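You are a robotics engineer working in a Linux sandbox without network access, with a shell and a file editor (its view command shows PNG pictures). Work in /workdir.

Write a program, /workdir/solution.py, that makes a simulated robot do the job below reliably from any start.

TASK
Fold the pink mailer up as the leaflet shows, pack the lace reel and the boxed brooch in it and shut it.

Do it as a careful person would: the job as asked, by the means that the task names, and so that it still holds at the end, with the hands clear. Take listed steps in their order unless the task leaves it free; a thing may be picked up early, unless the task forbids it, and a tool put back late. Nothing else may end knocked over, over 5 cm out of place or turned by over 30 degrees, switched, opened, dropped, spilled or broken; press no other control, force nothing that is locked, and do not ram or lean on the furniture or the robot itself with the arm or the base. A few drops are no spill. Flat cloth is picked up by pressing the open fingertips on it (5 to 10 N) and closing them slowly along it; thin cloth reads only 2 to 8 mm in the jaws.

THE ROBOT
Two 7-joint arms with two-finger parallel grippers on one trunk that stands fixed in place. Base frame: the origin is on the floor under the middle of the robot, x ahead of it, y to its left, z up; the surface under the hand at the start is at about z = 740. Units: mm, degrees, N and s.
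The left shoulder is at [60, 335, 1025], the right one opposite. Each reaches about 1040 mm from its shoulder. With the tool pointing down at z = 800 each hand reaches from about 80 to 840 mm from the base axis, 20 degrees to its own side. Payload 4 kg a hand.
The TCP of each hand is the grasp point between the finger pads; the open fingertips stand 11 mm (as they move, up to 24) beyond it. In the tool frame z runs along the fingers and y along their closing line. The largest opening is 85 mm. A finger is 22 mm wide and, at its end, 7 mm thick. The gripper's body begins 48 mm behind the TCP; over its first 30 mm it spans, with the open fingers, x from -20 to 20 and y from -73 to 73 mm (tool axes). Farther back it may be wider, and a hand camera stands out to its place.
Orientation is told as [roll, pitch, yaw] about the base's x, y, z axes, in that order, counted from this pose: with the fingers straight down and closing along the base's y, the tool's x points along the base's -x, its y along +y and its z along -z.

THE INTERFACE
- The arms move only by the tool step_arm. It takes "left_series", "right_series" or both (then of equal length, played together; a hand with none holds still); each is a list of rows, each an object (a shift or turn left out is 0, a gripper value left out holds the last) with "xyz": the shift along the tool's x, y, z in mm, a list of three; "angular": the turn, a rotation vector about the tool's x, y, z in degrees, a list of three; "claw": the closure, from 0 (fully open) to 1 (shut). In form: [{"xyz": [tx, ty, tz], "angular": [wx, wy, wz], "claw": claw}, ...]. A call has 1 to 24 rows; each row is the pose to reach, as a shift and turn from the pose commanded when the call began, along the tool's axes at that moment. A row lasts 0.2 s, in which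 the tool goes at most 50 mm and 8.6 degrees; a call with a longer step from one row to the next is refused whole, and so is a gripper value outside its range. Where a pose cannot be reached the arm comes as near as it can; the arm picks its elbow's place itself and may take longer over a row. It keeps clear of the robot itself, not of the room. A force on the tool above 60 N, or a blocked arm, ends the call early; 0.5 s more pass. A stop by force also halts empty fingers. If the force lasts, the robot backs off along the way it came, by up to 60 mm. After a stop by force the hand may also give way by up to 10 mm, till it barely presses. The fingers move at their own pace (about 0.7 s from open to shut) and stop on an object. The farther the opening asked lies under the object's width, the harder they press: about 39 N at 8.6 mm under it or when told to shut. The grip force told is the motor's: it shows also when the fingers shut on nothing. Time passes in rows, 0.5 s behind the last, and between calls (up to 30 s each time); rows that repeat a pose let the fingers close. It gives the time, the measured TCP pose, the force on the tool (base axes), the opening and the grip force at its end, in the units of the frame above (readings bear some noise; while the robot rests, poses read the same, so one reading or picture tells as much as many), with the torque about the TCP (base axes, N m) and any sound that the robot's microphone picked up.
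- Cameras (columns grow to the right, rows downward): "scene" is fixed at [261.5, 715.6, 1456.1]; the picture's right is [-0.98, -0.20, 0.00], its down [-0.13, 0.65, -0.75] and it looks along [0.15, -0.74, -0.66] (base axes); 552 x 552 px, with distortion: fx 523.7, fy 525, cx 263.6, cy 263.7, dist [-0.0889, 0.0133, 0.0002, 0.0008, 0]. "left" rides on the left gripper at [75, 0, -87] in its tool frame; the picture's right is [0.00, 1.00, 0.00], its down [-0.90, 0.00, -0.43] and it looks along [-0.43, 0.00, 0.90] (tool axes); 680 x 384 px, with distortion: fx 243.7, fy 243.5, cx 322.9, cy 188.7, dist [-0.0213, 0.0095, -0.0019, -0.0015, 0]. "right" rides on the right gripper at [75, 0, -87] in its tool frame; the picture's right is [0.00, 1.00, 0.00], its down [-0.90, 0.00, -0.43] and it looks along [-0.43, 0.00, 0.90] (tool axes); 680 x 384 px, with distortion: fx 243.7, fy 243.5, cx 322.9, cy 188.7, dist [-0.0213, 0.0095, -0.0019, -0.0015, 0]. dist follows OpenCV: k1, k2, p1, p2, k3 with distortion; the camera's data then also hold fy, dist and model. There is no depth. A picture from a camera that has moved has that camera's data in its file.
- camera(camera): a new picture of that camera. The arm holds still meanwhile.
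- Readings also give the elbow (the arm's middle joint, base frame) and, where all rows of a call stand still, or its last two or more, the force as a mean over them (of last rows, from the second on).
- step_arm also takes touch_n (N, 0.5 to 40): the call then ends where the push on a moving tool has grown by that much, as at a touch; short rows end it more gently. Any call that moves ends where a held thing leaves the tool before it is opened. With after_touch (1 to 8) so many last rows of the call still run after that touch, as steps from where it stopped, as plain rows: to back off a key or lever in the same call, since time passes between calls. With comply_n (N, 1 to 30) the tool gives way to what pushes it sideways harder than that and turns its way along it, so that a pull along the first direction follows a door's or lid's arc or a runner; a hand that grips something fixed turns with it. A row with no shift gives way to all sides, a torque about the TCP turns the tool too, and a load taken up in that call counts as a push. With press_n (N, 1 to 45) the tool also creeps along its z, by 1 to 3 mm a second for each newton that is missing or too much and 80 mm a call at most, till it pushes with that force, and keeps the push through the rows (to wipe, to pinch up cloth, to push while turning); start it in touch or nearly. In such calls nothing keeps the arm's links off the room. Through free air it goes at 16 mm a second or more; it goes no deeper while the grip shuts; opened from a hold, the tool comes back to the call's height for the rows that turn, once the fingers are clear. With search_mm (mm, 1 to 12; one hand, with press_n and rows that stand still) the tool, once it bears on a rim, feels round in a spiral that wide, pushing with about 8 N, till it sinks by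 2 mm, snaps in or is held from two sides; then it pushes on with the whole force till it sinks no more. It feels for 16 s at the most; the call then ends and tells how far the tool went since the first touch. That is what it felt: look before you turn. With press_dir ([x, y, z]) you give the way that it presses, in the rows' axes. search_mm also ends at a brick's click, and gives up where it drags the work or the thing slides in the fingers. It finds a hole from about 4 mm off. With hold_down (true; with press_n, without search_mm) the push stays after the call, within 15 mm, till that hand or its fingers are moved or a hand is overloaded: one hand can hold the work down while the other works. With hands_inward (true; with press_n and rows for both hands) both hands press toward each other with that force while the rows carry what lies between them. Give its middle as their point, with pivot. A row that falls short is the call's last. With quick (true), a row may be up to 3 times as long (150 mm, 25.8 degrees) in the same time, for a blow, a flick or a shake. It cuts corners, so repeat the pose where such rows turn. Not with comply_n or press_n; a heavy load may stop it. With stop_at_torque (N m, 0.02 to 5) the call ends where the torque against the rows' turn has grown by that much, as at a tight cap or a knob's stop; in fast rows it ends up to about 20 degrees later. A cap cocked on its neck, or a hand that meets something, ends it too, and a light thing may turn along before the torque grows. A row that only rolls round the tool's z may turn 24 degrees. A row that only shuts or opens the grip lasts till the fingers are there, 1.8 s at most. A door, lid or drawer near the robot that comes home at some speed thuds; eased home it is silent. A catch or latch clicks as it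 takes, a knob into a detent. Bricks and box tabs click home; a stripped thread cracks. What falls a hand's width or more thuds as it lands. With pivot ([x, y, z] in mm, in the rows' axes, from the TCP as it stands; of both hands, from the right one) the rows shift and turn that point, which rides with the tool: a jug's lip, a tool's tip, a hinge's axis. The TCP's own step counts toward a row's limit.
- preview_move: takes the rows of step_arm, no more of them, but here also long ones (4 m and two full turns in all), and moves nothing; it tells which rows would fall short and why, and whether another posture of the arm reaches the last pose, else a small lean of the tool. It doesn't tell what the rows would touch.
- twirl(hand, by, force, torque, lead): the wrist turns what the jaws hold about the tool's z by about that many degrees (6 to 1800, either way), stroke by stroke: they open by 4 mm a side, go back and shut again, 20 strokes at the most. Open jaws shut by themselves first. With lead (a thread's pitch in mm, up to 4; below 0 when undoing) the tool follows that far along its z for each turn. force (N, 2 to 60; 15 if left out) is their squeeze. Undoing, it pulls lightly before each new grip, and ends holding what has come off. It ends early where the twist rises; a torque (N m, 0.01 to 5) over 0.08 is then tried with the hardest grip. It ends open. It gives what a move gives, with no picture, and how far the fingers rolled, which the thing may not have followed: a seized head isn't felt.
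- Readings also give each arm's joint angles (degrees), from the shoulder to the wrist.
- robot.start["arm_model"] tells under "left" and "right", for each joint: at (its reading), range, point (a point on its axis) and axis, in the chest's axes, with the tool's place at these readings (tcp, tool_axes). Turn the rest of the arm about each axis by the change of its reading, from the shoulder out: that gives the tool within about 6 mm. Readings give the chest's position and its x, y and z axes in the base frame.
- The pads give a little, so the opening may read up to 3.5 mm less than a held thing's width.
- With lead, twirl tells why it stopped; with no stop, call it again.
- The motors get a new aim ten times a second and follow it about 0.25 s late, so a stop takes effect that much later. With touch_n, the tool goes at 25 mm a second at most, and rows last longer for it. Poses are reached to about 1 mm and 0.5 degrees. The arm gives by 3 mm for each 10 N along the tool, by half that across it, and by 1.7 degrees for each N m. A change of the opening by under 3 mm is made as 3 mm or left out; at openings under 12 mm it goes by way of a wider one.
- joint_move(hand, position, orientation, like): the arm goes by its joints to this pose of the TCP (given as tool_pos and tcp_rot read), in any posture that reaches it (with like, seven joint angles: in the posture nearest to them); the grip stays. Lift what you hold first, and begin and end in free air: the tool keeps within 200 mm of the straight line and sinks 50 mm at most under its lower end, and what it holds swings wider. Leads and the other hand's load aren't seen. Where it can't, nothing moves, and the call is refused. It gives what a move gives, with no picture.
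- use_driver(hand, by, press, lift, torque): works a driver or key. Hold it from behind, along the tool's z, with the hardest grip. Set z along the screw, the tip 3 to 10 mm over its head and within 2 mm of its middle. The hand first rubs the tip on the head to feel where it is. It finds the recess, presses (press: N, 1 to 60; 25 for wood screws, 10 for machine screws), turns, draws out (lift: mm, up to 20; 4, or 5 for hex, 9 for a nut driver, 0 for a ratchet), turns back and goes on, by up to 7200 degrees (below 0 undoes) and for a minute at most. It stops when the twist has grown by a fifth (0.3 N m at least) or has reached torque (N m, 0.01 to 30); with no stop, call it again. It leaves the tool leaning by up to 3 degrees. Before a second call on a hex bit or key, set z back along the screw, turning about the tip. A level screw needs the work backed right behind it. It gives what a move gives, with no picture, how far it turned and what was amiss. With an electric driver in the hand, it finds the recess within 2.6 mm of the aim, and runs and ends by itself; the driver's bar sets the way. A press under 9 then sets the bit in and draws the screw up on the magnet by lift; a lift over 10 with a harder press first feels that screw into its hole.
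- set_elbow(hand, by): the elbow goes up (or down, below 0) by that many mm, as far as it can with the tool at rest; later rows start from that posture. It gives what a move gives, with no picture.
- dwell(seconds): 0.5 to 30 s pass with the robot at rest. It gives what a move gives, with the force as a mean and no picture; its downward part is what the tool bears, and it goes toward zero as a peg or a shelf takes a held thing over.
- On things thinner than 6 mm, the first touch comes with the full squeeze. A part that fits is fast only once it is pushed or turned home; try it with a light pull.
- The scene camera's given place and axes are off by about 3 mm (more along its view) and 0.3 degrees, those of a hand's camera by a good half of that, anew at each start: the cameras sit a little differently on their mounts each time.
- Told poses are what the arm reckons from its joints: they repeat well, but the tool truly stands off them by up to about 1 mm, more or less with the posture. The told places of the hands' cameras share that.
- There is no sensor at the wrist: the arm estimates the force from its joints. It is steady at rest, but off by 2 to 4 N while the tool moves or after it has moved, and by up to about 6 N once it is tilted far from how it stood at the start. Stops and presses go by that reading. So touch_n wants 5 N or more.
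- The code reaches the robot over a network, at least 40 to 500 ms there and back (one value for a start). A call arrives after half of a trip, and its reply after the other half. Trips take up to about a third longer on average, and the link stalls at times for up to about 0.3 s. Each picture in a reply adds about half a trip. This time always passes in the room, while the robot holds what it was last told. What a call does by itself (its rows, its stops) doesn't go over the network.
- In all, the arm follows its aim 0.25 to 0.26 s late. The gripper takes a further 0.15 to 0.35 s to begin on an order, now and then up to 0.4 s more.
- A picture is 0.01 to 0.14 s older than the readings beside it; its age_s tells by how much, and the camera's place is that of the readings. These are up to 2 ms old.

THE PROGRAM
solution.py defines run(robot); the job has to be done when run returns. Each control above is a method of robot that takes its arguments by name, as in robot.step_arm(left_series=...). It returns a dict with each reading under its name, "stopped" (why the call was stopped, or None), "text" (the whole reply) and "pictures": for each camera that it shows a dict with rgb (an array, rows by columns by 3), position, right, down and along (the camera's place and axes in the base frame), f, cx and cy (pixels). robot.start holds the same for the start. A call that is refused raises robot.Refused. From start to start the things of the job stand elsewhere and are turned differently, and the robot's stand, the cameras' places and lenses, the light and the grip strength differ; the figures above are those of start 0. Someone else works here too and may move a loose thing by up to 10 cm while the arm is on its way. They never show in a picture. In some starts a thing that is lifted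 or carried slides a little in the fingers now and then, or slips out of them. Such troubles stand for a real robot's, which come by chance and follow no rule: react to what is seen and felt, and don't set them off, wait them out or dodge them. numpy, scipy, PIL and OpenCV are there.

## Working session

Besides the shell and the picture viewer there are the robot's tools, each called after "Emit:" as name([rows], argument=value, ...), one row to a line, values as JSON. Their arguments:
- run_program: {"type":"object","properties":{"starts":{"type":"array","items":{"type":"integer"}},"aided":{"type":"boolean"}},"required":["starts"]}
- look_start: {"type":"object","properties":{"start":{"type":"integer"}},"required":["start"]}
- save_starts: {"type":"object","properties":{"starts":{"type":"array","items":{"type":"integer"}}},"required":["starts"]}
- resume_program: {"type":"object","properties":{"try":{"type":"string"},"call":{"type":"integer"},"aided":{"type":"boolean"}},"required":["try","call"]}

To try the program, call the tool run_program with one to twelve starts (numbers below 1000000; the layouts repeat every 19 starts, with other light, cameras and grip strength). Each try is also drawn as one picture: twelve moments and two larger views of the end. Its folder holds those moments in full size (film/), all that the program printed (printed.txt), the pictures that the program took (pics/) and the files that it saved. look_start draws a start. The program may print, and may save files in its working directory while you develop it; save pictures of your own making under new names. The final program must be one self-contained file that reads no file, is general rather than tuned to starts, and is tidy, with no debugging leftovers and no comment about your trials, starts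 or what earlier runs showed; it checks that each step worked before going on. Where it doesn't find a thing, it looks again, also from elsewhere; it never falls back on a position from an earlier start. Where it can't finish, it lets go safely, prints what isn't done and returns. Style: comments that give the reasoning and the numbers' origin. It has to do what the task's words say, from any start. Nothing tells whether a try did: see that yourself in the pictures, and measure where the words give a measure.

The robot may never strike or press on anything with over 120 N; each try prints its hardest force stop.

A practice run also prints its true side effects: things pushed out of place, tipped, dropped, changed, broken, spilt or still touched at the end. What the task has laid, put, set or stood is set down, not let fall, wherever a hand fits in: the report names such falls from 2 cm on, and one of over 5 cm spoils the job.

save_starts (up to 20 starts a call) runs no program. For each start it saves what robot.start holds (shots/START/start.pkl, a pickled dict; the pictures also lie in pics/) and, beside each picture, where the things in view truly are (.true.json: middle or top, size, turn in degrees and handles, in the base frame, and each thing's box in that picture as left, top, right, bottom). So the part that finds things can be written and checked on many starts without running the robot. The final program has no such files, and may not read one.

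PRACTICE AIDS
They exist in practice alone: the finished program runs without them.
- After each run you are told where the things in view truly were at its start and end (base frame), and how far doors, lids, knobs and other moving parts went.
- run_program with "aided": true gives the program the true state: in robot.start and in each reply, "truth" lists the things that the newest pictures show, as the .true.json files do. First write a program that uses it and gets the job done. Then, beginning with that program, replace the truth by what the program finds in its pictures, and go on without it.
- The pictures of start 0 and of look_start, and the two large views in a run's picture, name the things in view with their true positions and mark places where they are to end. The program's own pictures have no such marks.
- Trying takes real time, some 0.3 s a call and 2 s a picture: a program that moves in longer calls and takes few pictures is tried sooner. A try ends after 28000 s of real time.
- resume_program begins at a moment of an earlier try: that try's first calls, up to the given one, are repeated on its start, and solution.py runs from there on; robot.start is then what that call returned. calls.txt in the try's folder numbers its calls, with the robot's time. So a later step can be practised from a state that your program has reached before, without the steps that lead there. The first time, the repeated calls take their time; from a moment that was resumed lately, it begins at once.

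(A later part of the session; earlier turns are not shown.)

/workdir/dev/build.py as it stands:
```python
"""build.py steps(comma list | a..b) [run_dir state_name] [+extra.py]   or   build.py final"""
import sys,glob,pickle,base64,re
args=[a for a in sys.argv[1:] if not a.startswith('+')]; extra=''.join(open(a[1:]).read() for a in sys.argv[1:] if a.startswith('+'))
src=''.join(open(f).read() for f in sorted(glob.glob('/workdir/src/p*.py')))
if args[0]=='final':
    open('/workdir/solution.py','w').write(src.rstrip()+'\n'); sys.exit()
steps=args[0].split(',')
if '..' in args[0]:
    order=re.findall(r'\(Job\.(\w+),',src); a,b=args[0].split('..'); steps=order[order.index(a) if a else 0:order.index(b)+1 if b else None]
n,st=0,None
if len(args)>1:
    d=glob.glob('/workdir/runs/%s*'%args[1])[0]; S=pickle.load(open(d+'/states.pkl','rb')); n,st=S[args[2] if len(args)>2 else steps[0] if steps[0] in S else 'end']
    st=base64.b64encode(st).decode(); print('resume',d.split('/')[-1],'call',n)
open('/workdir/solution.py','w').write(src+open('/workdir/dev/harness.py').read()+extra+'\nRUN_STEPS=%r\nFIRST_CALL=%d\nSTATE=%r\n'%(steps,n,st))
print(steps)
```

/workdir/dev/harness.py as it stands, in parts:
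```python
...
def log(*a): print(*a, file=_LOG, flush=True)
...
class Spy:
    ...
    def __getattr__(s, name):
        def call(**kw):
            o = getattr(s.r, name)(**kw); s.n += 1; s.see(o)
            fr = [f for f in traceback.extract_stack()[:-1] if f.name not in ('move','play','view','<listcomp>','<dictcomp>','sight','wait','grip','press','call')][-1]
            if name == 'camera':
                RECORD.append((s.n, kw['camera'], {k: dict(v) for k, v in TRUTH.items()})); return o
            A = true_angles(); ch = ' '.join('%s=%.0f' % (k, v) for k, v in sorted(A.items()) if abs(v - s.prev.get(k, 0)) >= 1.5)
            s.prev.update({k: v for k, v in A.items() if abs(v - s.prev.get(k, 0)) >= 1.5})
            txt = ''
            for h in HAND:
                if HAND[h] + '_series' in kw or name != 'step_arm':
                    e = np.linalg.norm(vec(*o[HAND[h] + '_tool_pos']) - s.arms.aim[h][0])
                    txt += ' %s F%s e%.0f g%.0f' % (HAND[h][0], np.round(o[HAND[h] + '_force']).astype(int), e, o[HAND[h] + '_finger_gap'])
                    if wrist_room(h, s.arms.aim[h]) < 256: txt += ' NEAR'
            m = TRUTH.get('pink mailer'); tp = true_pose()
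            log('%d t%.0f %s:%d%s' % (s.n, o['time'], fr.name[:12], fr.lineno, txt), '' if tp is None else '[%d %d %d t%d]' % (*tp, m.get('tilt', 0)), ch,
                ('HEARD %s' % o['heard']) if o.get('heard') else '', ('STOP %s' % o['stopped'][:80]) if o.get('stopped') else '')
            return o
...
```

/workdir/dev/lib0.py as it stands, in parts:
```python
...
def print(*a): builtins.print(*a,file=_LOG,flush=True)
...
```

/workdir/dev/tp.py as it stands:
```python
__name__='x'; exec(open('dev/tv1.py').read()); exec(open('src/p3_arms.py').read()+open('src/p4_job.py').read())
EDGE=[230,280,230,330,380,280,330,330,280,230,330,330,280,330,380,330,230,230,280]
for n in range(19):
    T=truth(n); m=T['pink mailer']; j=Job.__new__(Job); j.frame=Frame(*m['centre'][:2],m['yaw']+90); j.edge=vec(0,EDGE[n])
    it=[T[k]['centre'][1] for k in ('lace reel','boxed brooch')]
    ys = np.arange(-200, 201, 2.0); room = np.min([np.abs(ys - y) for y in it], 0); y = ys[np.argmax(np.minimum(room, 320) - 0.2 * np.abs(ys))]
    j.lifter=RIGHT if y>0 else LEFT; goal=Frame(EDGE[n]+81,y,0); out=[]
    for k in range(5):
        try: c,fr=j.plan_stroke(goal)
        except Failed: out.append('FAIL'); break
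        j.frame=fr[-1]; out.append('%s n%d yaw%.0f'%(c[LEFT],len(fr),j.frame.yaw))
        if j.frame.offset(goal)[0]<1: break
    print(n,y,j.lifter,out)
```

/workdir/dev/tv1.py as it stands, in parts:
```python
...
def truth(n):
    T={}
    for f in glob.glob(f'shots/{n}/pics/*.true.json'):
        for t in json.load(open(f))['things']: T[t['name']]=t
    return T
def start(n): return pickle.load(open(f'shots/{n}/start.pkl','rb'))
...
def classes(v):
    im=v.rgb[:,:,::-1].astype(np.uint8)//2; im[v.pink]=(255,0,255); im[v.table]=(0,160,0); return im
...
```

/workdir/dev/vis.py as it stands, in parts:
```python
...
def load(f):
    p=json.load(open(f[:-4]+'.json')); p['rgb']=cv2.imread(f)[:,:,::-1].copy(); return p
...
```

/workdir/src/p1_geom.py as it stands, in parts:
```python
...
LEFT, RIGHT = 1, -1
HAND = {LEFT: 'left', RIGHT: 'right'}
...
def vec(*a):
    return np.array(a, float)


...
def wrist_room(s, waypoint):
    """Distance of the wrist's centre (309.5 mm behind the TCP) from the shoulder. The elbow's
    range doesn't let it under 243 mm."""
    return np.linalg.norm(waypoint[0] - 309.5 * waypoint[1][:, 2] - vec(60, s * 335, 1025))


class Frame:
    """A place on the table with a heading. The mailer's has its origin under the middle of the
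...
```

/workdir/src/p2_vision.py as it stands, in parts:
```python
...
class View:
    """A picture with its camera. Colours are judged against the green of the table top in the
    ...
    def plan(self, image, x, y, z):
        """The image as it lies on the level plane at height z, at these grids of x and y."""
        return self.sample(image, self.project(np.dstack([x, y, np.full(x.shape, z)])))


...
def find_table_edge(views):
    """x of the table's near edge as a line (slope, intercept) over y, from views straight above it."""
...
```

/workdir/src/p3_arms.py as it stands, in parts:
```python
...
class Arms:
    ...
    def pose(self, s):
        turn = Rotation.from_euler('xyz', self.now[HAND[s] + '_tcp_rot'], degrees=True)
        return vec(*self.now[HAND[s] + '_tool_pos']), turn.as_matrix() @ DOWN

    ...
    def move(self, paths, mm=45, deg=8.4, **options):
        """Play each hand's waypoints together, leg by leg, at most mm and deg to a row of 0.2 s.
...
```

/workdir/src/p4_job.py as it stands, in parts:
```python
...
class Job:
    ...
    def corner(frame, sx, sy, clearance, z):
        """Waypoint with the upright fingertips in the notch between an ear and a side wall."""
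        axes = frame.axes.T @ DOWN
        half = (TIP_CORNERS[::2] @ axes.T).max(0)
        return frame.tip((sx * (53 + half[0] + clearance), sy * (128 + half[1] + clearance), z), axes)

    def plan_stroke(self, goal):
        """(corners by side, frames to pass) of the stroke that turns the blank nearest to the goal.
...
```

```bash
cd /workdir && for f in dev/e4[1-9].py dev/e5*.py; do echo "## $f"; cat $f; done 2>/dev/null | cut -c1-330 | tail -120
```

```text
## dev/e4[1-9].py
## dev/e5.py
def run(robot):
    b=Bot(robot); M=Fr((376,-24.5),-1.2)
    RL=side(1,55,90)
    b.go(left=M.tip((20,30,40),RL,1), right=M.tip((-122,-35,70),R0,1))
    b.go(left=M.tip((20,30,9),RL,1)); b.cam('right')
    b.press('left',30); b.st('press')
    def trial(name,R,c,**k):
        print('==',name)
        T=lambda x,z: M.tip((x,-35,z),R,c,**k)
        b.go(right=[T(-121,20),T(-121,5)]); b.go(right=[T(-120,-1.5),T(-109,-1.5)],mm=3); b.st('in')
        b.go(right=[T(-109,3),T(-108,15)],mm=4); b.st('up'); b.ang()
        b.go(right=T(-130,15),mm=30); b.ang()
        b.go(right=[T(-130,30),T(-90,30),T(-90,4),T(-90,20)]); b.ang()
    trial('xface lean 8',ry(8)@R0,1,tx=-11)
    trial('outer lean 8',ry(8)@rz(-90)@R0,1,ty=7)
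    b.go(left=M.tip((20,60,80),RL,1),right=M.tip((0,-130,120),side(-1,90),1)); b.st(); print(b.last['right_joint angles'])
    b.go(left=M.tip((-25,55,30),side(1,30),1),right=M.tip((200,-100,50),side(-1,10),1)); b.st(); print(b.last['right_joint angles'],b.last['right_elbow'],b.last['left_joint angles'],b.last['left_elbow'])
    b.go(right=M.tip((-100,-110,40),side(-1,15),1)); b.st(); print(b.last['right_joint angles'],b.last['right_elbow']); b.cam('scene'); b.cam('right')
```

```bash
cd /workdir && for r in 042 043 044 045 046 047 048 049 051; do echo "## $r"; ls runs/${r}_start0/ | tr '\n' ' '; f=runs/${r}_start0/solution.py; [ -f $f ] && awk '/^def run/{p=1} p' $f | cut -c1-300; done; cat dev/e28.py dev/e27.py dev/e26.py| cut -c1-300; cat dev/L
```

```text
## 042
calls.txt film film.png log.txt pics printed.txt solution.py def run(robot):
    b=Bot(robot); M=true_frame(b); back0(b,M); b.cam('right'); M=true_frame(b)
    front(b,M); M=true_frame(b); pinch_back(b,M); M=true_frame(b); drag(b,M,Fr((430,-20),0),'right'); b.cam('left')
## 043
calls.txt film film.png log.txt pics printed.txt solution.py def run(robot):
    b=Bot(robot); M=true_frame(b); pinch_back(b,M); M=true_frame(b); drag(b,M,Fr((430,-20),0),'right'); b.cam('left')
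    M=true_frame(b); ear(b,M,1,1,pre=[M.tip((84,170,90),side(1,28,0,-16),1)]); b.cam('left'); ear(b,M,1,-1,u0=112); b.cam('left')
## 044
calls.txt film film.png log.txt pics printed.txt solution.py def run(robot):
    b=Bot(robot); M=true_frame(b); nudge(b,M,1); wall0(b,M,1,[M.tip((-22,240,50),side(1,26,0),1)]); M=true_frame(b); wall2(b,M,1)
## 045
calls.txt film film.png log.txt pics printed.txt solution.py def run(robot):
    b=Bot(robot); M=true_frame(b); wall0(b,M,1,[M.tip((-22,240,50),side(1,33,0),1)]); M=true_frame(b); wall2(b,M,1)
## 046
calls.txt film film.png log.txt printed.txt solution.py def run(robot):
    b=Bot(robot); M=true_frame(b); R=ry(-15)@R0
    b.go(left=[M.tip((-10,78,95),R,1)]*3+[M.tip((0,74,72),R,1)]); print(b.last['text']); print(b.last.keys())
    for n in (6,12,20):
        b.press('left',n,rows=4,hold=False); b.rep('press',"left"); print(b.last['text'][-200:])
    b.lift('left'); b.rep('up','left')
## 047
calls.txt film film.png log.txt pics printed.txt solution.py def run(robot):
    b=Bot(robot); M=true_frame(b); pinch_front(b,M,1); unpinch_back(b,M,-1); M=true_frame(b)
    ear(b,M,-1,1); ear(b,M,-1,-1,u0=112)
    wall0(b,M,-1,[M.tip((-22,-240,50),side(-1,33,0),1)],ax=83,roll=10); M=true_frame(b); wall2(b,M,-1); wall3(b,M,-1)
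## 048
calls.txt film film.png log.txt pics printed.txt solution.py def run(robot):
    b=Bot(robot); M=true_frame(b); b.sync('left')
    b.go(left=[(None,None,claw(35))]*3+[M.tip((-52,66,90),side(1,60,0),claw(35)),M.tip((-40,150,130),side(1,75,45),claw(60))],right=M.tip((-20,-200,150),R0,0)); b.sync('left'); b.cam('scene'); b.cam('right'); b.cam('left')
    t=b.T['lace reel']; pack(b,M,1,t['centre'],0,18,29,17,0)
    b.go(left=M.tip((-20,220,150),R0,1))
    t=b.T['boxed brooch']; pack(b,M,-1,t['centre'],(t['yaw']+45)%90-45,-4,28,0,-11)
    b.cam('right'); M=true_frame(b); pinch_lid(b,M); M=true_frame(b); tuck(b,M); wing(b,M,1,140,[M.tip((40,150,190),side(1,50,45),1)]); pinch_wing(b,M); unpinch_lid(b,M); wing(b,M,-1,172,hold=1); close1(b,M)
## 049
calls.txt film film.png log.txt pics printed.txt solution.py def run(robot):
    b=Bot(robot); M=true_frame(b); b.sync('left'); b.go(left=(None,None,claw(35)))
    b.go(left=[M.tip((-52,66,90),side(1,60,0),claw(35)),M.tip((-40,150,130),side(1,75,0),claw(60))],right=M.tip((-20,-200,150),R0,0)); b.sync('left'); M=true_frame(b)
    t=b.T['lace reel']; pack(b,M,1,t['centre'],75,18,29,17,0)
    b.go(left=M.tip((-20,220,150),R0,1))
    t=b.T['boxed brooch']; pack(b,M,-1,t['centre'],(t['yaw']+45)%90-45,-4,28,0,-11)
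    b.cam('right'); M=true_frame(b); pinch_lid(b,M); M=true_frame(b); tuck(b,M); wing(b,M,1,140,[M.tip((40,150,190),side(1,50,45),1)]); pinch_wing(b,M); unpinch_lid(b,M); wing(b,M,-1,172,hold=1); close1(b,M)
## 051
calls.txt film film.png log.txt pics printed.txt solution.py def run(robot):
    b=Bot(robot); M=true_frame(b); wing(b,M,1,140,[M.tip((40,150,150),side(1,50,45),1)]); pinch_wing(b,M); unpinch_lid(b,M); wing(b,M,-1,172,hold=1); close1(b,M)
def run(robot):
    b=Bot(robot); M=true_frame(b); wing(b,M,1,140,[M.tip((40,150,150),side(1,50,45),1)]); pinch_wing(b,M); unpinch_lid(b,M); wing(b,M,-1,172,hold=1); close1(b,M)
def run(robot):
    b=Bot(robot); M=true_frame(b); pinch_front(b,M,1); unpinch_back(b,M,-1); M=true_frame(b)
    ear(b,M,-1,1); ear(b,M,-1,-1,u0=112)
    wall0(b,M,-1,[M.tip((-22,-240,50),side(-1,33,0),1)],ax=83,roll=10); M=true_frame(b); wall2(b,M,-1); wall3(b,M,-1)
def run(robot):
    b=Bot(robot); b.cam('scene'); b.ang()
    for name,R1,kw,l0,k,r0 in (('rot',R0,dict(tx=-11),8,1,53),('lean20',R0,dict(tx=-11),20,0,53),('lean0',R0,dict(tx=-11),0,0,53),('yface',side(-1,90,0),dict(ty=7),10,1,53)):
        M=true_frame(b); print(name, R1@V(kw.get('tx',0),kw.get('ty',0),0))
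        F=lambda x,z,lean=l0: M.tip((x,-26,z),ry(lean)@R1,1,**kw)
        arc=lambda a,r: F(-51.6-r*np.cos(np.radians(a)),r*np.sin(np.radians(a))-1.5,l0+k*a)
        b.go(right=[F(-125,10),F(-122,-1.5),F(-116,-1.5)]); b.rep('down')
        for a in (0,5,9,13,17,22,30):
            b.go(right=arc(a,r0),mm=20); b.rep(a)
            if a>8 and A_(b,'fw')<2: break
        else: break
        b.go(right=F(-125,30))
#!/bin/bash
d=$(ls -d /workdir/runs/* | tail -1); echo $d; cat $d/log.txt | cut -c1-220
```

```bash
cd /workdir && cat runs/052_start7/calls.txt | cut -c1-200 | head -30; python -c "
import pickle
s=pickle.load(open('shots/7/start.pkl','rb'))
print(s['arm_model']['left']); print({k:v for k,v in s.items() if k not in ('pictures','arm_model','text')})"
```

```text
1 1.3 s step_arm
2 17.0 s joint_move
3 17.0 s camera
4 17.2 s camera
5 23.9 s step_arm
6 23.9 s camera
7 24.0 s camera
8 31.1 s step_arm
9 31.1 s camera
10 31.3 s camera
11 33.9 s step_arm
12 34.0 s camera
13 34.1 s camera
14 39.8 s step_arm
15 39.9 s camera
16 40.0 s camera
17 43.3 s step_arm
18 43.4 s camera
19 43.5 s camera
20 45.6 s step_arm
{'at': [17.48, 22.05, -21.92, 73.9, 8.08, 85.56, 141.41], 'range': [[-175.0, 175.0], [-126.0, 126.0], [-175.0, 175.0], [2.0, 145.0], [-175.0, 175.0], [-117.0, 117.0], [-175.0, 175.0]], 'point': [[60.0, 330.0, -128.4], [61.6, 335.1, 0.0], [138.8, 317.5, 195.0], [210.3, 288.8, 390.9], [368.9, 154.3, 375.6], [451.4, 88.3, 367.4], [451.3, 88.2, 200.0]], 'axis': [[0.0, 0.0, -1.0], [0.3003, 0.9538, 0.0], [0.358, -0.1127, 0.9269], [0.6086, 0.781, -0.1401], [0.7796, -0.6215, -0.0774], [0.6233, 0.782, 0.0], [-0.0001, 0.0001, -1.0]], 'slides': [False, False, False, False, False, False, False], 'tcp': [451.2, 88.2, 57.9], 'tool_axes': [[-1.0, -0.0006, 0.0001], [-0.0006, 1.0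, 0.0001], [-0.0001, 0.0001, -1.0]]}
{'stopped': None, 'time': 0.0, 'left_tool_pos': [451.1, 88.3, 1082.9], 'left_tcp_rot': [0.0, 0.0, 0.1], 'left_force': [0.0, 0.0, 0.0], 'left_ft_torque': [0.0, 0.0, 0.0], 'left_finger_gap': 85.3, 'left_finger_force': 0.1, 'left_joint angles': [17.5, 22.0, -21.9, 73.9, 8.1, 85.6, 141.4], 'left_elbow': [210.0, 289.1, 1415.9], 'right_tool_pos': [445.6, -405.4, 1050.4], 'right_tcp_rot': [0.0, -0.1, 0.1], 'right_force': [0.0, 0.0, 0.0], 'right_ft_torque': [0.0, 0.0, 0.0], 'right_finger_gap': 85.3, 'right_finger_force': 0.0, 'right_joint angles': [35.9, 17.9, 63.6, 93.6, -16.3, 78.6, -150.2], 'right_elbow': [175.1, -258.1, 1422.9], 'chest position': [-0.1, -0.1, 1024.8], 'chest axes': [[1.0, 0.0004, 0.0], [-0.0004, 1.0, 0.0], [0.0, 0.0, 1.0]]}
```

```bash
cd /workdir && python dev/tp.py && python - <<'E'
s=open('dev/harness.py').read()
s=s.replace("""                    if wrist_room(h, s.arms.aim[h]) < 256: txt += ' NEAR'
""","""                    if wrist_room(h, s.arms.aim[h]) < 256: txt += ' NEAR'
                    if e > 6 and 'press_n' not in kw and name == 'step_arm' and np.linalg.norm(o[HAND[h] + '_force']) < 8 and not o.get('stopped'): txt += ' J%s %s' % (np.round(o[HAND[h] + '_joint angles']).astype(int), o['text'][:o['text'].find('time')][:160])
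""")
open('dev/harness.py','w').write(s)
E
cat > dev/x1.py <<'E'
def probe(self):
    arms=self.arms; self.frame=Frame(495,-127,99); self.edge=vec(0,332.6); self.lifter=LEFT
    goal=Frame(332.6+81,-112,0)
    corners, frames = self.plan_stroke(goal)
    log(corners,[vec(f.x,f.y,f.yaw) for f in frames])
    stops = [(self.frame, 9, 60), (self.frame, 9, 8), (self.frame, 9, -0.5), (self.frame, 5, -0.5),(self.frame, 1.5, -0.5), *[(frame, 1.5, -0.5) for frame in frames]]
    for f,c,z in stops[::2]:
        arms.move({s: [self.corner(f, *corners[s], c, z+30)] for s in HAND})
        log(arms.pose(LEFT)[0]-arms.aim[LEFT][0], arms.aim[LEFT][0],arms.aim[RIGHT][0], arms.now['left_joint angles'], arms.now['right_joint angles'], arms.now['left_elbow'],arms.now['right_elbow'])
    log(arms.now['text'])
Job.probe=probe
Job.frame=None
E
python dev/build.py probe +dev/x1.py
```

```text
0 -4.0 1 ['(-1, 1) n5 yaw0']
1 -26.0 1 ['(-1, 1) n7 yaw0']
2 -54.0 1 ['(-1, 1) n14 yaw0']
3 36.0 -1 ['(1, 1) n3 yaw0']
4 -154.0 1 ['(1, 1) n10 yaw0']
5 4.0 -1 ['(1, 1) n11 yaw0']
6 -46.0 1 ['(-1, 1) n8 yaw0']
7 -106.0 1 ['(1, -1) n9 yaw88', '(1, 1) n16 yaw0']
8 -88.0 1 ['(-1, 1) n13 yaw0']
9 -90.0 1 ['(-1, 1) n6 yaw0']
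10 -42.0 1 ['(-1, 1) n4 yaw0']
11 72.0 -1 ['(1, 1) n5 yaw0']
12 -118.0 1 ['(-1, 1) n5 yaw0']
13 -64.0 1 ['(-1, 1) n9 yaw0']
14 18.0 -1 ['(1, 1) n9 yaw0']
15 -136.0 1 ['(-1, 1) n5 yaw0']
16 30.0 -1 ['(1, 1) n4 yaw0']
17 -114.0 1 ['(-1, 1) n7 yaw0']
18 0.0 1 ['(-1, 1) n7 yaw0']
['probe']
```

Emit:
resume_program(try="052_start7", call=11, aided=true)

```text
start 7: the program ran to its end; ended at 39 s after 5 calls; force stops 0; side effects: none; picture: runs/053_start7/film.png
truly, at the start (base frame, mm): pink mailer middle [546.0, -148.0, 741.0], turned 36.0 degrees; lace reel middle [450.0, 214.0, 749.0], turned 71.0 degrees; pink mailer inside top [544.0, -145.0, 743.0], turned 36.0 degrees; boxed brooch middle [515.0, -442.0, 749.0], turned 169.0 degrees; pink mailer left front ear middle [512.0, -274.0, 741.0], turned to -0.0 degrees (shut 90.0, open 0.0); pink mailer left inner wall middle [398.0, -257.0, 741.0], turned to -0.0 degrees (shut 90.0, open 0.0); pink mailer tuck flap middle [402.0, 47.0, 741.0], turned to -0.0 degrees (shut 90.0, open 0.0); pink mailer right lid wing middle [525.0, 41.0, 741.0], turned to 0.0 degrees (shut 90.0, open 0.0); pink mailer left wall top middle [425.0, -237.0, 741.0], turned to -0.0 degrees (shut 90.0, open 0.0); pink mailer lid middle [448.0, -15.0, 741.0], turned to -0.0 degrees (shut 90.0, open 0.0); pink mailer left outer wall middle [454.0, -216.0, 741.0], turned to -0.0 degrees (shut 90.0, open 0.0); pink mailer right back ear middle [580.0, -21.0, 741.0], turned to 0.0 degrees (shut 90.0, open 0.0); pink mailer back wall middle [497.0, -81.0, 741.0], turned to -0.0 degrees (shut 90.0, open 0.0); pink mailer left lid wing middle [372.0, -72.0, 741.0], turned to 0.0 degrees (shut 90.0, open 0.0);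 pink mailer front wall middle [595.0, -214.0, 741.0], turned to 0.0 degrees (shut 90.0, open 0.0); pink mailer left back ear middle [415.0, -143.0, 741.0], turned to 0.0 degrees (shut 90.0, open 0.0)
truly, at the end (base frame, mm): pink mailer middle [495.0, -127.0, 742.0], turned 9.0 degrees; lace reel middle [450.0, 214.0, 749.0], turned 71.0 degrees; pink mailer inside top [494.0, -123.0, 743.0], turned 9.0 degrees; boxed brooch middle [515.0, -442.0, 749.0], turned 169.0 degrees; pink mailer right wall top middle [643.0, -103.0, 742.0], turned to -0.1 degrees (shut 90.0, open 0.0); pink mailer right outer wall middle [608.0, -109.0, 742.0], turned to -0.0 degrees (shut 90.0, open 0.0); pink mailer right inner wall middle [676.0, -98.0, 742.0], turned to 0.2 degrees (shut 90.0, open 0.0); pink mailer left wall top middle [347.0, -150.0, 742.0], turned to -0.1 degrees (shut 90.0, open 0.0); pink mailer left front ear middle [406.0, -223.0, 742.0], turned to 0.0 degrees (shut 90.0, open 0.0); pink mailer left inner wall middle [313.0, -155.0, 742.0], turned to 0.0 degrees (shut 90.0, open 0.0); pink mailer left outer wall middle [381.0, -145.0, 742.0], turned to 0.0 degrees (shut 90.0, open 0.0); pink mailer right back ear middle [583.0, -30.0, 742.0], turned to 0.1 degrees (shut 90.0, open 0.0); pink mailer right front ear middle [609.0, -191.0, 742.0], turned to 0.1 degrees (shut 90.0, open 0.0); pink mailer left back ear middle [381.0, -62.0, 742.0], turned to 0.0 degrees (shut 90.0, open 0.0); pink mailer back wall middle [482.0, -44.0, 742.0], turned to -0.0 degrees (shut 90.0, open 0.0); pink mailer front wall middle [507.0, -208.0, 742.0], turned to 0.0 degrees (shut 90.0, open 0.0)
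truly, parts that move: pink mailer left front ear turns from 90 (shut) to 0 (open) degrees: -0 at the start, -0 to -0 on the way, 0 at the end; pink mailer left inner wall turns from 90 (shut) to 0 (open) degrees: -0 at the start, -0 to -0 on the way, 0 at the end; pink mailer tuck flap turns from 90 (shut) to 0 (open) degrees: -0 at the start, -0 to -0 on the way, -0 at the end; pink mailer right lid wing turns from 90 (shut) to 0 (open) degrees: 0 at the start, 0 to 0 on the way, 0 at the end; pink mailer left wall top turns from 90 (shut) to 0 (open) degrees: -0 at the start, -0.1 to -0 on the way, -0.1 at the end; pink mailer lid turns from 90 (shut) to 0 (open) degrees: -0 at the start, -0 to -0 on the way, -0 at the end; pink mailer left outer wall turns from 90 (shut) to 0 (open) degrees: -0 at the start, -0 to -0 on the way, 0 at the end; pink mailer right back ear turns from 90 (shut) to 0 (open) degrees: 0 at the start, 0 to 0.1 on the way, 0.1 at the end
```

```bash
cd /workdir && d=$(ls -d runs/* | tail -1); cat $d/log.txt | cut -c1-700
```

```text
{1: (1, -1), -1: (-1, 1)} [array([ 495.3, -141.7,   99. ]), array([ 495.6, -156.4,   99. ]), array([ 491.1, -156.9,   93.2]), array([ 486.5, -157. ,   87.4])]
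1 t35 probe:782 l F[-2  2  1] e2 g0 r F[ 0 -1 -1] e1 g0 [495 -127 99 t0]   
[ 0.9 -0.3  1.2] [631.1 -33.9 854. ] [ 358.9 -220.1  854. ] [28.2, 62.3, -14.4, 39.5, 12.9, 79.2, 142.5] [-9.2, 24.4, -37.5, 124.9, 23.7, 37.9, 135.2] [389.9, 158.9, 1222.1] [227.0, -364.0, 1410.2]
2 t36 probe:782 l F[-2  1  0] e0 g0 r F[-1 -2  1] e1 g0 [495 -127 99 t0]   
[0.  0.1 0.3] [631.1 -33.9 793.5] [ 358.9 -220.1  793.5] [27.9, 65.6, -14.3, 43.7, 13.6, 72.0, 141.8] [-0.9, 32.0, -27.9, 128.8, 34.0, 26.2, 125.5] [401.2, 155.9, 1200.1] [280.1, -340.0, 1383.0]
3 t37 probe:782 l F[-1  2  1] e1 g0 r F[ 0 -2  0] e1 g0 [495 -127 99 t0]   
[0.5 0.3 0.4] [624.8 -42.5 793.5] [ 365.2 -211.5  793.5] [28.7, 65.6, -14.3, 43.8, 13.6, 71.9, 140.9] [0.0, 32.7, -28.3, 127.2, 33.6, 27.4, 125.1] [398.2, 151.2, 1199.9] [285.0, -335.9, 1381.0]
4 t38 probe:782 l F[0 2 1] e2 g0 r F[ 1 -1  1] e1 g0 [495 -127 99 t0]   
[0.2 1.2 1.1] [625.5 -72.  793.5] [ 365.8 -240.9  793.5] [31.6, 68.8, -14.1, 36.0, 13.6, 76.3, 139.8] [-5.6, 32.2, -28.7, 128.9, 34.6, 26.3, 129.0] [397.0, 130.1, 1177.9] [280.0, -358.0, 1382.9]
5 t39 probe:782 l F[1 1 1] e1 g0 r F[ 1  0 -1] e1 g0 [495 -127 99 t0]   
[-0.   0.3  0.7] [ 630.  -101.5  793.5] [ 343.  -212.4  793.5] [34.7, 74.5, -13.8, 22.8, 13.4, 83.6, 139.9] [1.8, 31.1, -27.5, 130.9, 34.8, 24.8, 122.0] [396.0, 104.2, 1139.1] [274.9, -329.1, 1386.9]
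time: 38.9
left_tool_pos: [630.0, -101.2, 794.2]
left_tcp_rot: [0.1, 0.2, 0.1]
left_force: [0.8, 1.3, 0.7]
left_ft_torque: [-0.19, 0.08, -0.05]
left_finger_gap: 0.0
left_finger_force: 22.4
left_joint angles: [34.7, 74.5, -13.8, 22.8, 13.4, 83.6, 139.9]
left_elbow: [396.0, 104.2, 1139.1]
right_tool_pos: [343.3, -211.8, 793.4]
right_tcp_rot: [0.0, -0.1, 0.0]
right_force: [0.6, -0.1, -1.0]
right_ft_torque: [0.0, 0.05, -0.1]
right_finger_gap: 0.0
right_finger_force: 25.0
right_joint angles: [1.8, 31.1, -27.5, 130.9, 34.8, 24.8, 122.0]
right_elbow: [274.9, -329.1, 1386.9]
left joints allow a turn about the tool's z of: [40.0, -320.0]
right joints allow a turn about the tool's z of: [360.0, -90.0]
chest position: [-0.1, -0.1, 1024.8]
chest axes: [[1.0, 0.0, 0.0], [0.0, 1.0, 0.0], [0.0, 0.0, 1.0]]
== probe done; call 5; frame [ 495. -127.   99.] err [0. 0. 0.]
ALL DONE bw=-0 fw=0 lbe=0 lfe=0 liw=0 low=0 lwt=-0 rbe=0 rfe=0 riw=0 rlw=0 row=-0 rwt=-0
```

```bash
cd /workdir && python - <<'E'
__name__='x'; exec(open('dev/tv1.py').read())
EDGE=[230,280,230,330,380,280,330,330,280,230,330,330,280,330,380,330,230,230,280]
for n in range(19):
    T=truth(n); m=T['pink mailer']; s=start(n)
    print(n,EDGE[n],m['centre'][:2],round(m['yaw']+90),[ (k[:5],T[k]['centre'][:2]) for k in T if 'mailer' not in k], np.round([s['left_joint angles'][6],s['right_joint angles'][6]]), s['left_tool_pos'][2], s['chest position'])
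E
```

```text
0 230 [376.0, -24.0] -1 [('lace ', [366.0, 316.0]), ('boxed', [427.0, -339.0])] [145. 144.] 1056.5 [-0.1, -0.1, 1024.9]
1 280 [472.0, 30.0] -3 [('lace ', [445.0, 295.0]), ('boxed', [456.0, -354.0])] [151. 143.] 981.7 [-0.1, 0.0, 1024.9]
2 230 [392.0, 73.0] -48 [('lace ', [313.0, 259.0]), ('boxed', [352.0, -366.0])] [-154.  142.] 984.9 [-0.0, 0.1, 1024.9]
3 330 [433.0, 31.0] -4 [('lace ', [435.0, 324.0]), ('boxed', [514.0, -252.0])] [152. 139.] 1058.5 [-0.1, -0.1, 1024.7]
4 380 [507.0, -117.0] 36 [('lace ', [497.0, 167.0]), ('boxed', [546.0, -477.0])] [ 142. -145.] 1042.5 [-0.0, -0.1, 1024.6]
5 280 [477.0, -24.0] 38 [('lace ', [390.0, 309.0]), ('boxed', [442.0, -300.0])] [144. 143.] 1000.1 [-0.1, -0.1, 1024.7]
6 330 [518.0, -63.0] -18 [('lace ', [492.0, 275.0]), ('boxed', [463.0, -378.0])] [145. 135.] 1081.5 [0.2, 0.1, 1024.8]
7 330 [546.0, -148.0] 126 [('lace ', [450.0, 214.0]), ('boxed', [515.0, -442.0])] [ 141. -150.] 1082.9 [-0.1, -0.1, 1024.8]
8 280 [473.0, -64.0] -57 [('lace ', [383.0, 232.0]), ('boxed', [447.0, -428.0])] [ 145. -142.] 1001.9 [-0.0, -0.2, 1024.7]
9 230 [370.0, -171.0] 4 [('lace ', [332.0, 230.0]), ('boxed', [375.0, -455.0]), ('cream', [643.0, -740.0])] [ 130. -139.] 1056.4 [0.1, 0.0, 1024.7]
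10 330 [441.0, -13.0] 5 [('lace ', [442.0, 272.0]), ('boxed', [518.0, -357.0])] [142. 138.] 992.9 [-0.1, -0.1, 1025.0]
11 330 [477.0, 93.0] 2 [('lace ', [453.0, 445.0]), ('boxed', [527.0, -248.0])] [-148.  141.] 983.5 [0.0, -0.2, 1024.8]
12 280 [390.0, -80.0] -14 [('lace ', [410.0, 203.0]), ('boxed', [384.0, -476.0])] [ 143. -154.] 1063.2 [-0.1, 0.0, 1024.7]
13 330 [443.0, 12.0] -35 [('lace ', [470.0, 228.0]), ('boxed', [508.0, -358.0])] [145. 142.] 1028.2 [0.1, -0.2, 1024.8]
14 380 [547.0, -11.0] 32 [('lace ', [544.0, 324.0]), ('boxed', [564.0, -288.0])] [144. 143.] 1003.2 [-0.1, 0.1, 1024.8]
15 330 [471.0, -109.0] 2 [('lace ', [468.0, 169.0]), ('boxed', [509.0, -442.0])] [ 138. -143.] 1016.4 [-0.1, -0.0, 1024.9]
16 230 [348.0, 75.0] -9 [('lace ', [335.0, 386.0]), ('boxed', [368.0, -290.0])] [146. 141.] 996.9 [0.1, -0.3, 1024.6]
17 230 [367.0, -170.0] -17 [('lace ', [389.0, 207.0]), ('boxed', [427.0, -451.0])] [ 124. -139.] 1052.7 [0.2, -0.1, 1024.7]
18 280 [453.0, 60.0] 5 [('lace ', [420.0, 344.0]), ('boxed', [457.0, -352.0])] [161. 141.] 1062.3 [-0.0, -0.0, 1025.0]
```

```bash
cd /workdir && ls runs/052_start2/pics | head -20; cat runs/052_start2/log.txt | cut -c1-200 | head; cat dev/mont.py
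```

```text
000_left.json
000_left.png
000_right.json
000_right.png
000_scene.json
000_scene.png
004_left.json
004_left.png
005_right.json
005_right.png
008_left.json
008_left.png
009_right.json
009_right.png
012_left.json
012_left.png
013_right.json
013_right.png
1 t2 survey:598 l F[ 1 -2  0] e1 g85 r F[ 0 -2  0] e1 g85 [392 73 -48 t0]   
2 t18 take_posture:549 l F[ 1 -3  0] e108 g85 r F[0 0 0] e0 g85 [392 73 -48 t0]   
5 t24 survey:598 l F[ 0 -3  0] e1 g85 r F[ 1 -1 -1] e1 g85 [392 73 -48 t0]   
8 t29 survey:598 l F[ 1 -2  1] e1 g85 r F[1 0 0] e1 g85 [392 73 -48 t0]   
== survey done; call 10; frame [392.7  71.5 -47.4] err [ 0.7 -1.5  0.6]
   edge [  0.2 182.2] {'round': array([313., 260.,   0.]), 'square': array([ 352., -368.,   23.])}
Traceback (most recent call last):
  File "solution.py", line 764, in run
    getattr(job, name)()
    ~~~~~~~~~~~~~~~~~~^^
import sys,cv2,numpy as np
# usage: mont.py out cols scale files...
out,cols,sc=sys.argv[1],int(sys.argv[2]),float(sys.argv[3])
ims=[]
for f in sys.argv[4:]:
    crop=None
    if ':' in f: f,c=f.split(':'); crop=list(map(int,c.split(',')))
    im=cv2.imread(f)
    if crop: im=im[crop[1]:crop[3],crop[0]:crop[2]]
    im=cv2.resize(im,None,fx=sc,fy=sc,interpolation=cv2.INTER_CUBIC if sc>1 else cv2.INTER_AREA)
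    cv2.putText(im,f.split('/')[-1][:-4],(3,14),0,0.45,(0,255,255),1)
    ims.append(im)
rows=[]
for i in range(0,len(ims),cols):
    r=ims[i:i+cols]; H=max(a.shape[0] for a in r)
    rows.append(np.hstack([np.pad(a,((0,H-a.shape[0]),(0,0),(0,0))) for a in r]))
W=max(r.shape[1] for r in rows)
cv2.imwrite(out,np.vstack([np.pad(r,((0,0),(0,W-r.shape[1]),(0,0))) for r in rows]))
```

```bash
cd /workdir && cat > dev/tv4.py <<'E'
__name__='x'; exec(open('dev/tv1.py').read())
def load(f):
    j=json.load(open(f[:-4]+'.json')); j['rgb']=cv2.imread(f)[:,:,::-1]; return j
E
python - <<'E'
exec(open('/workdir/dev/tv4.py').read())
fs=['runs/052_start2/pics/%s.png'%k for k in ('004_left','005_right','012_left','013_right')]
ims=[]
for f in fs:
    v=View(load(f)); ims.append(np.hstack([cv2.imread(f),classes(v)])); print(find_table_edge([v]), v.position)
cv2.imwrite('v/t.png',cv2.resize(np.vstack(ims),None,fx=.7,fy=.7))
E
```

```text
None [ 379.4  198.9 1132.6]
None [ 379.9 -200.7 1133.2]
[  0.  181.1] [ 320.7  299.  1132.7]
[  0.  181.4] [ 319.7 -301.3 1133.3]
```

View /workdir/v/t.png

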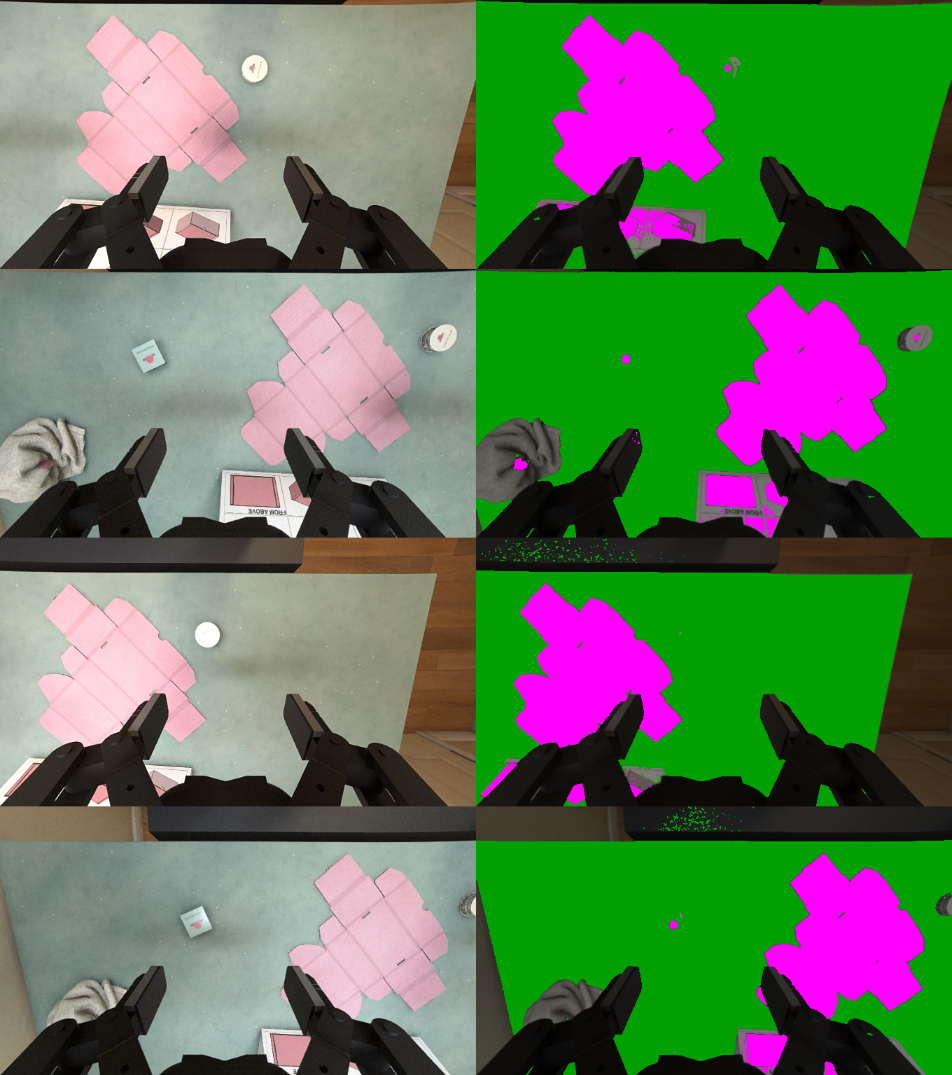

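```bash
cd /workdir && tail -8 runs/052_start2/log.txt; python dev/mont.py v/t.png 2 0.9 shots/2/pics/000_scene.png shots/16/pics/000_scene.png; ls shots/2/pics
```

```text
    ~~~~~~~~~~~~~~~~~~^^
  File "solution.py", line 678, in place_blank
    corners, frames = self.plan_stroke(goal.shifted(-3, 0))
                      ~~~~~~~~~~~~~~~~^^^^^^^^^^^^^^^^^^^^^
  File "solution.py", line 653, in plan_stroke
    raise Failed('the hands cannot reach round the blank')
<run_path>.Failed: the hands cannot reach round the blank

000_left.json
000_left.png
000_left.true.json
000_right.json
000_right.png
000_right.true.json
000_scene.json
000_scene.png
000_scene.true.json
```

View /workdir/v/t.png

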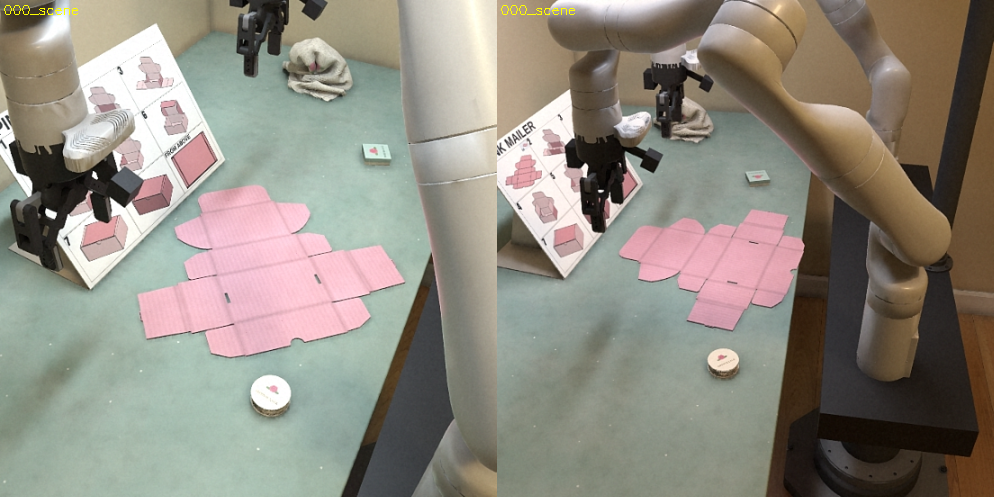

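```bash
cd /workdir && python - <<'E'
exec(open('/workdir/dev/tv4.py').read())
fs=['runs/052_start2/pics/%s.png'%k for k in ('012_left','013_right')]
x,y=np.meshgrid(np.arange(-100,320,1.),np.arange(-600,600,1.),indexing='ij')
ims=[]
vs=[View(load(f)) for f in fs]+[View(start(16)['pictures']['scene']),View(start(2)['pictures']['scene'])]
for v in vs:
    im=np.clip(v.plan(v.rgb,x,y,740)**.6*9,0,255).astype(np.uint8)[:,:,::-1].copy()
    for X in range(-100,320,50): cv2.line(im,(0,X+100),(30,X+100),(0,255,255)); cv2.putText(im,str(X),(32,X+104),0,.4,(0,255,255)); cv2.line(im,(590,X+100),(610,X+100),(0,255,255))
    ims.append(im[(100 if len(ims)<2 else 0):])
cv2.imwrite('v/t.png',cv2.resize(np.vstack(ims),None,fx=.8,fy=.8))
E
```

```text
(no output)
```

View /workdir/v/t.png

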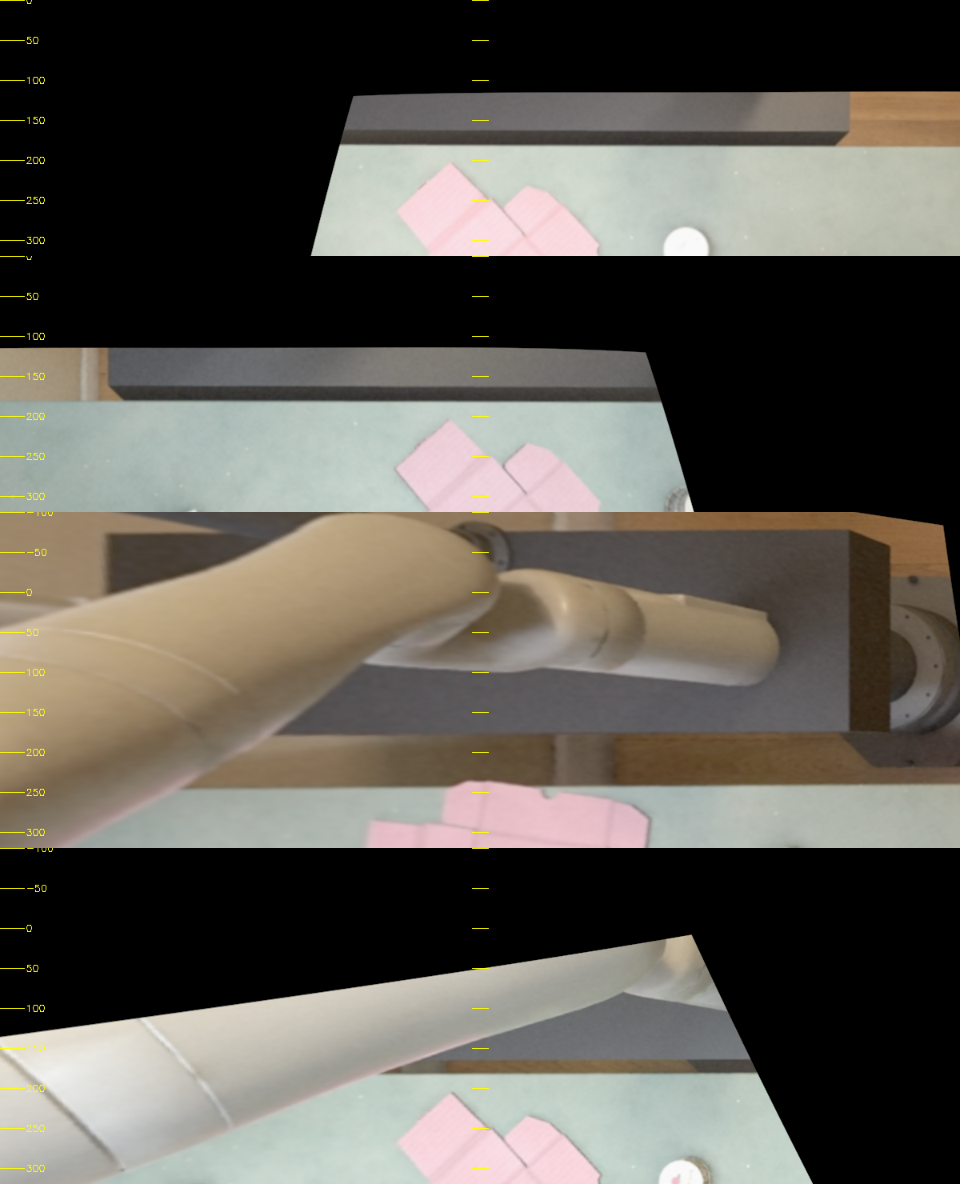

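```bash
cd /workdir
python - <<'E'
exec(open('/workdir/dev/tv4.py').read())
x,y=np.meshgrid(np.arange(120,420,1.),np.arange(-500,500,1.),indexing='ij')
ims=[]
for n in range(19):
    v=View(start(n)['pictures']['scene'])
    top=v.plan(v.table,x,y,740)>.5
    top=cv2.morphologyEx(top.astype(np.uint8),cv2.MORPH_OPEN,np.ones((15,15)))
    e=top.argmax(0)[top.any(0)]+120
    print(n,np.percentile(e,[10,20,30,50]))
    im=np.clip(v.plan(v.rgb,x,y,740)**.6*9,0,255).astype(np.uint8)[:,:,::-1].copy()
    for X in range(180,400,50): cv2.line(im,(0,X-120),(1000,X-120),(0,255,255))
    cv2.putText(im,str(n),(5,40),0,1.5,(0,0,255),3)
    ims.append(cv2.resize(im,None,fx=.33,fy=.5,interpolation=cv2.INTER_AREA))
ims.append(ims[0]*0)
cv2.imwrite('v/t.png',np.vstack([np.hstack(ims[i:i+4]) for i in range(0,20,4)]))
E
```

```text
0 [230. 231. 231. 231.]
1 [120.  124.8 276.  276. ]
2 [181. 182. 183. 186.]
3 [329. 329. 329. 329.]
4 [382. 382. 382. 383.]
5 [280. 281. 281. 282.]
6 [334. 334. 335. 335.]
7 [329. 329. 329. 329.]
8 [280. 281. 281. 284.]
9 [232. 233. 233. 234.]
10 [335. 335. 335. 337.]
11 [139. 333. 334. 334.]
12 [274. 275. 275. 278.]
13 [333. 334. 334. 338.]
14 [378. 378. 378. 379.]
15 [323. 323. 324. 325.]
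16 [242. 243. 243. 244.]
17 [229. 230. 231. 232.]
18 [120. 120. 120. 280.]
```

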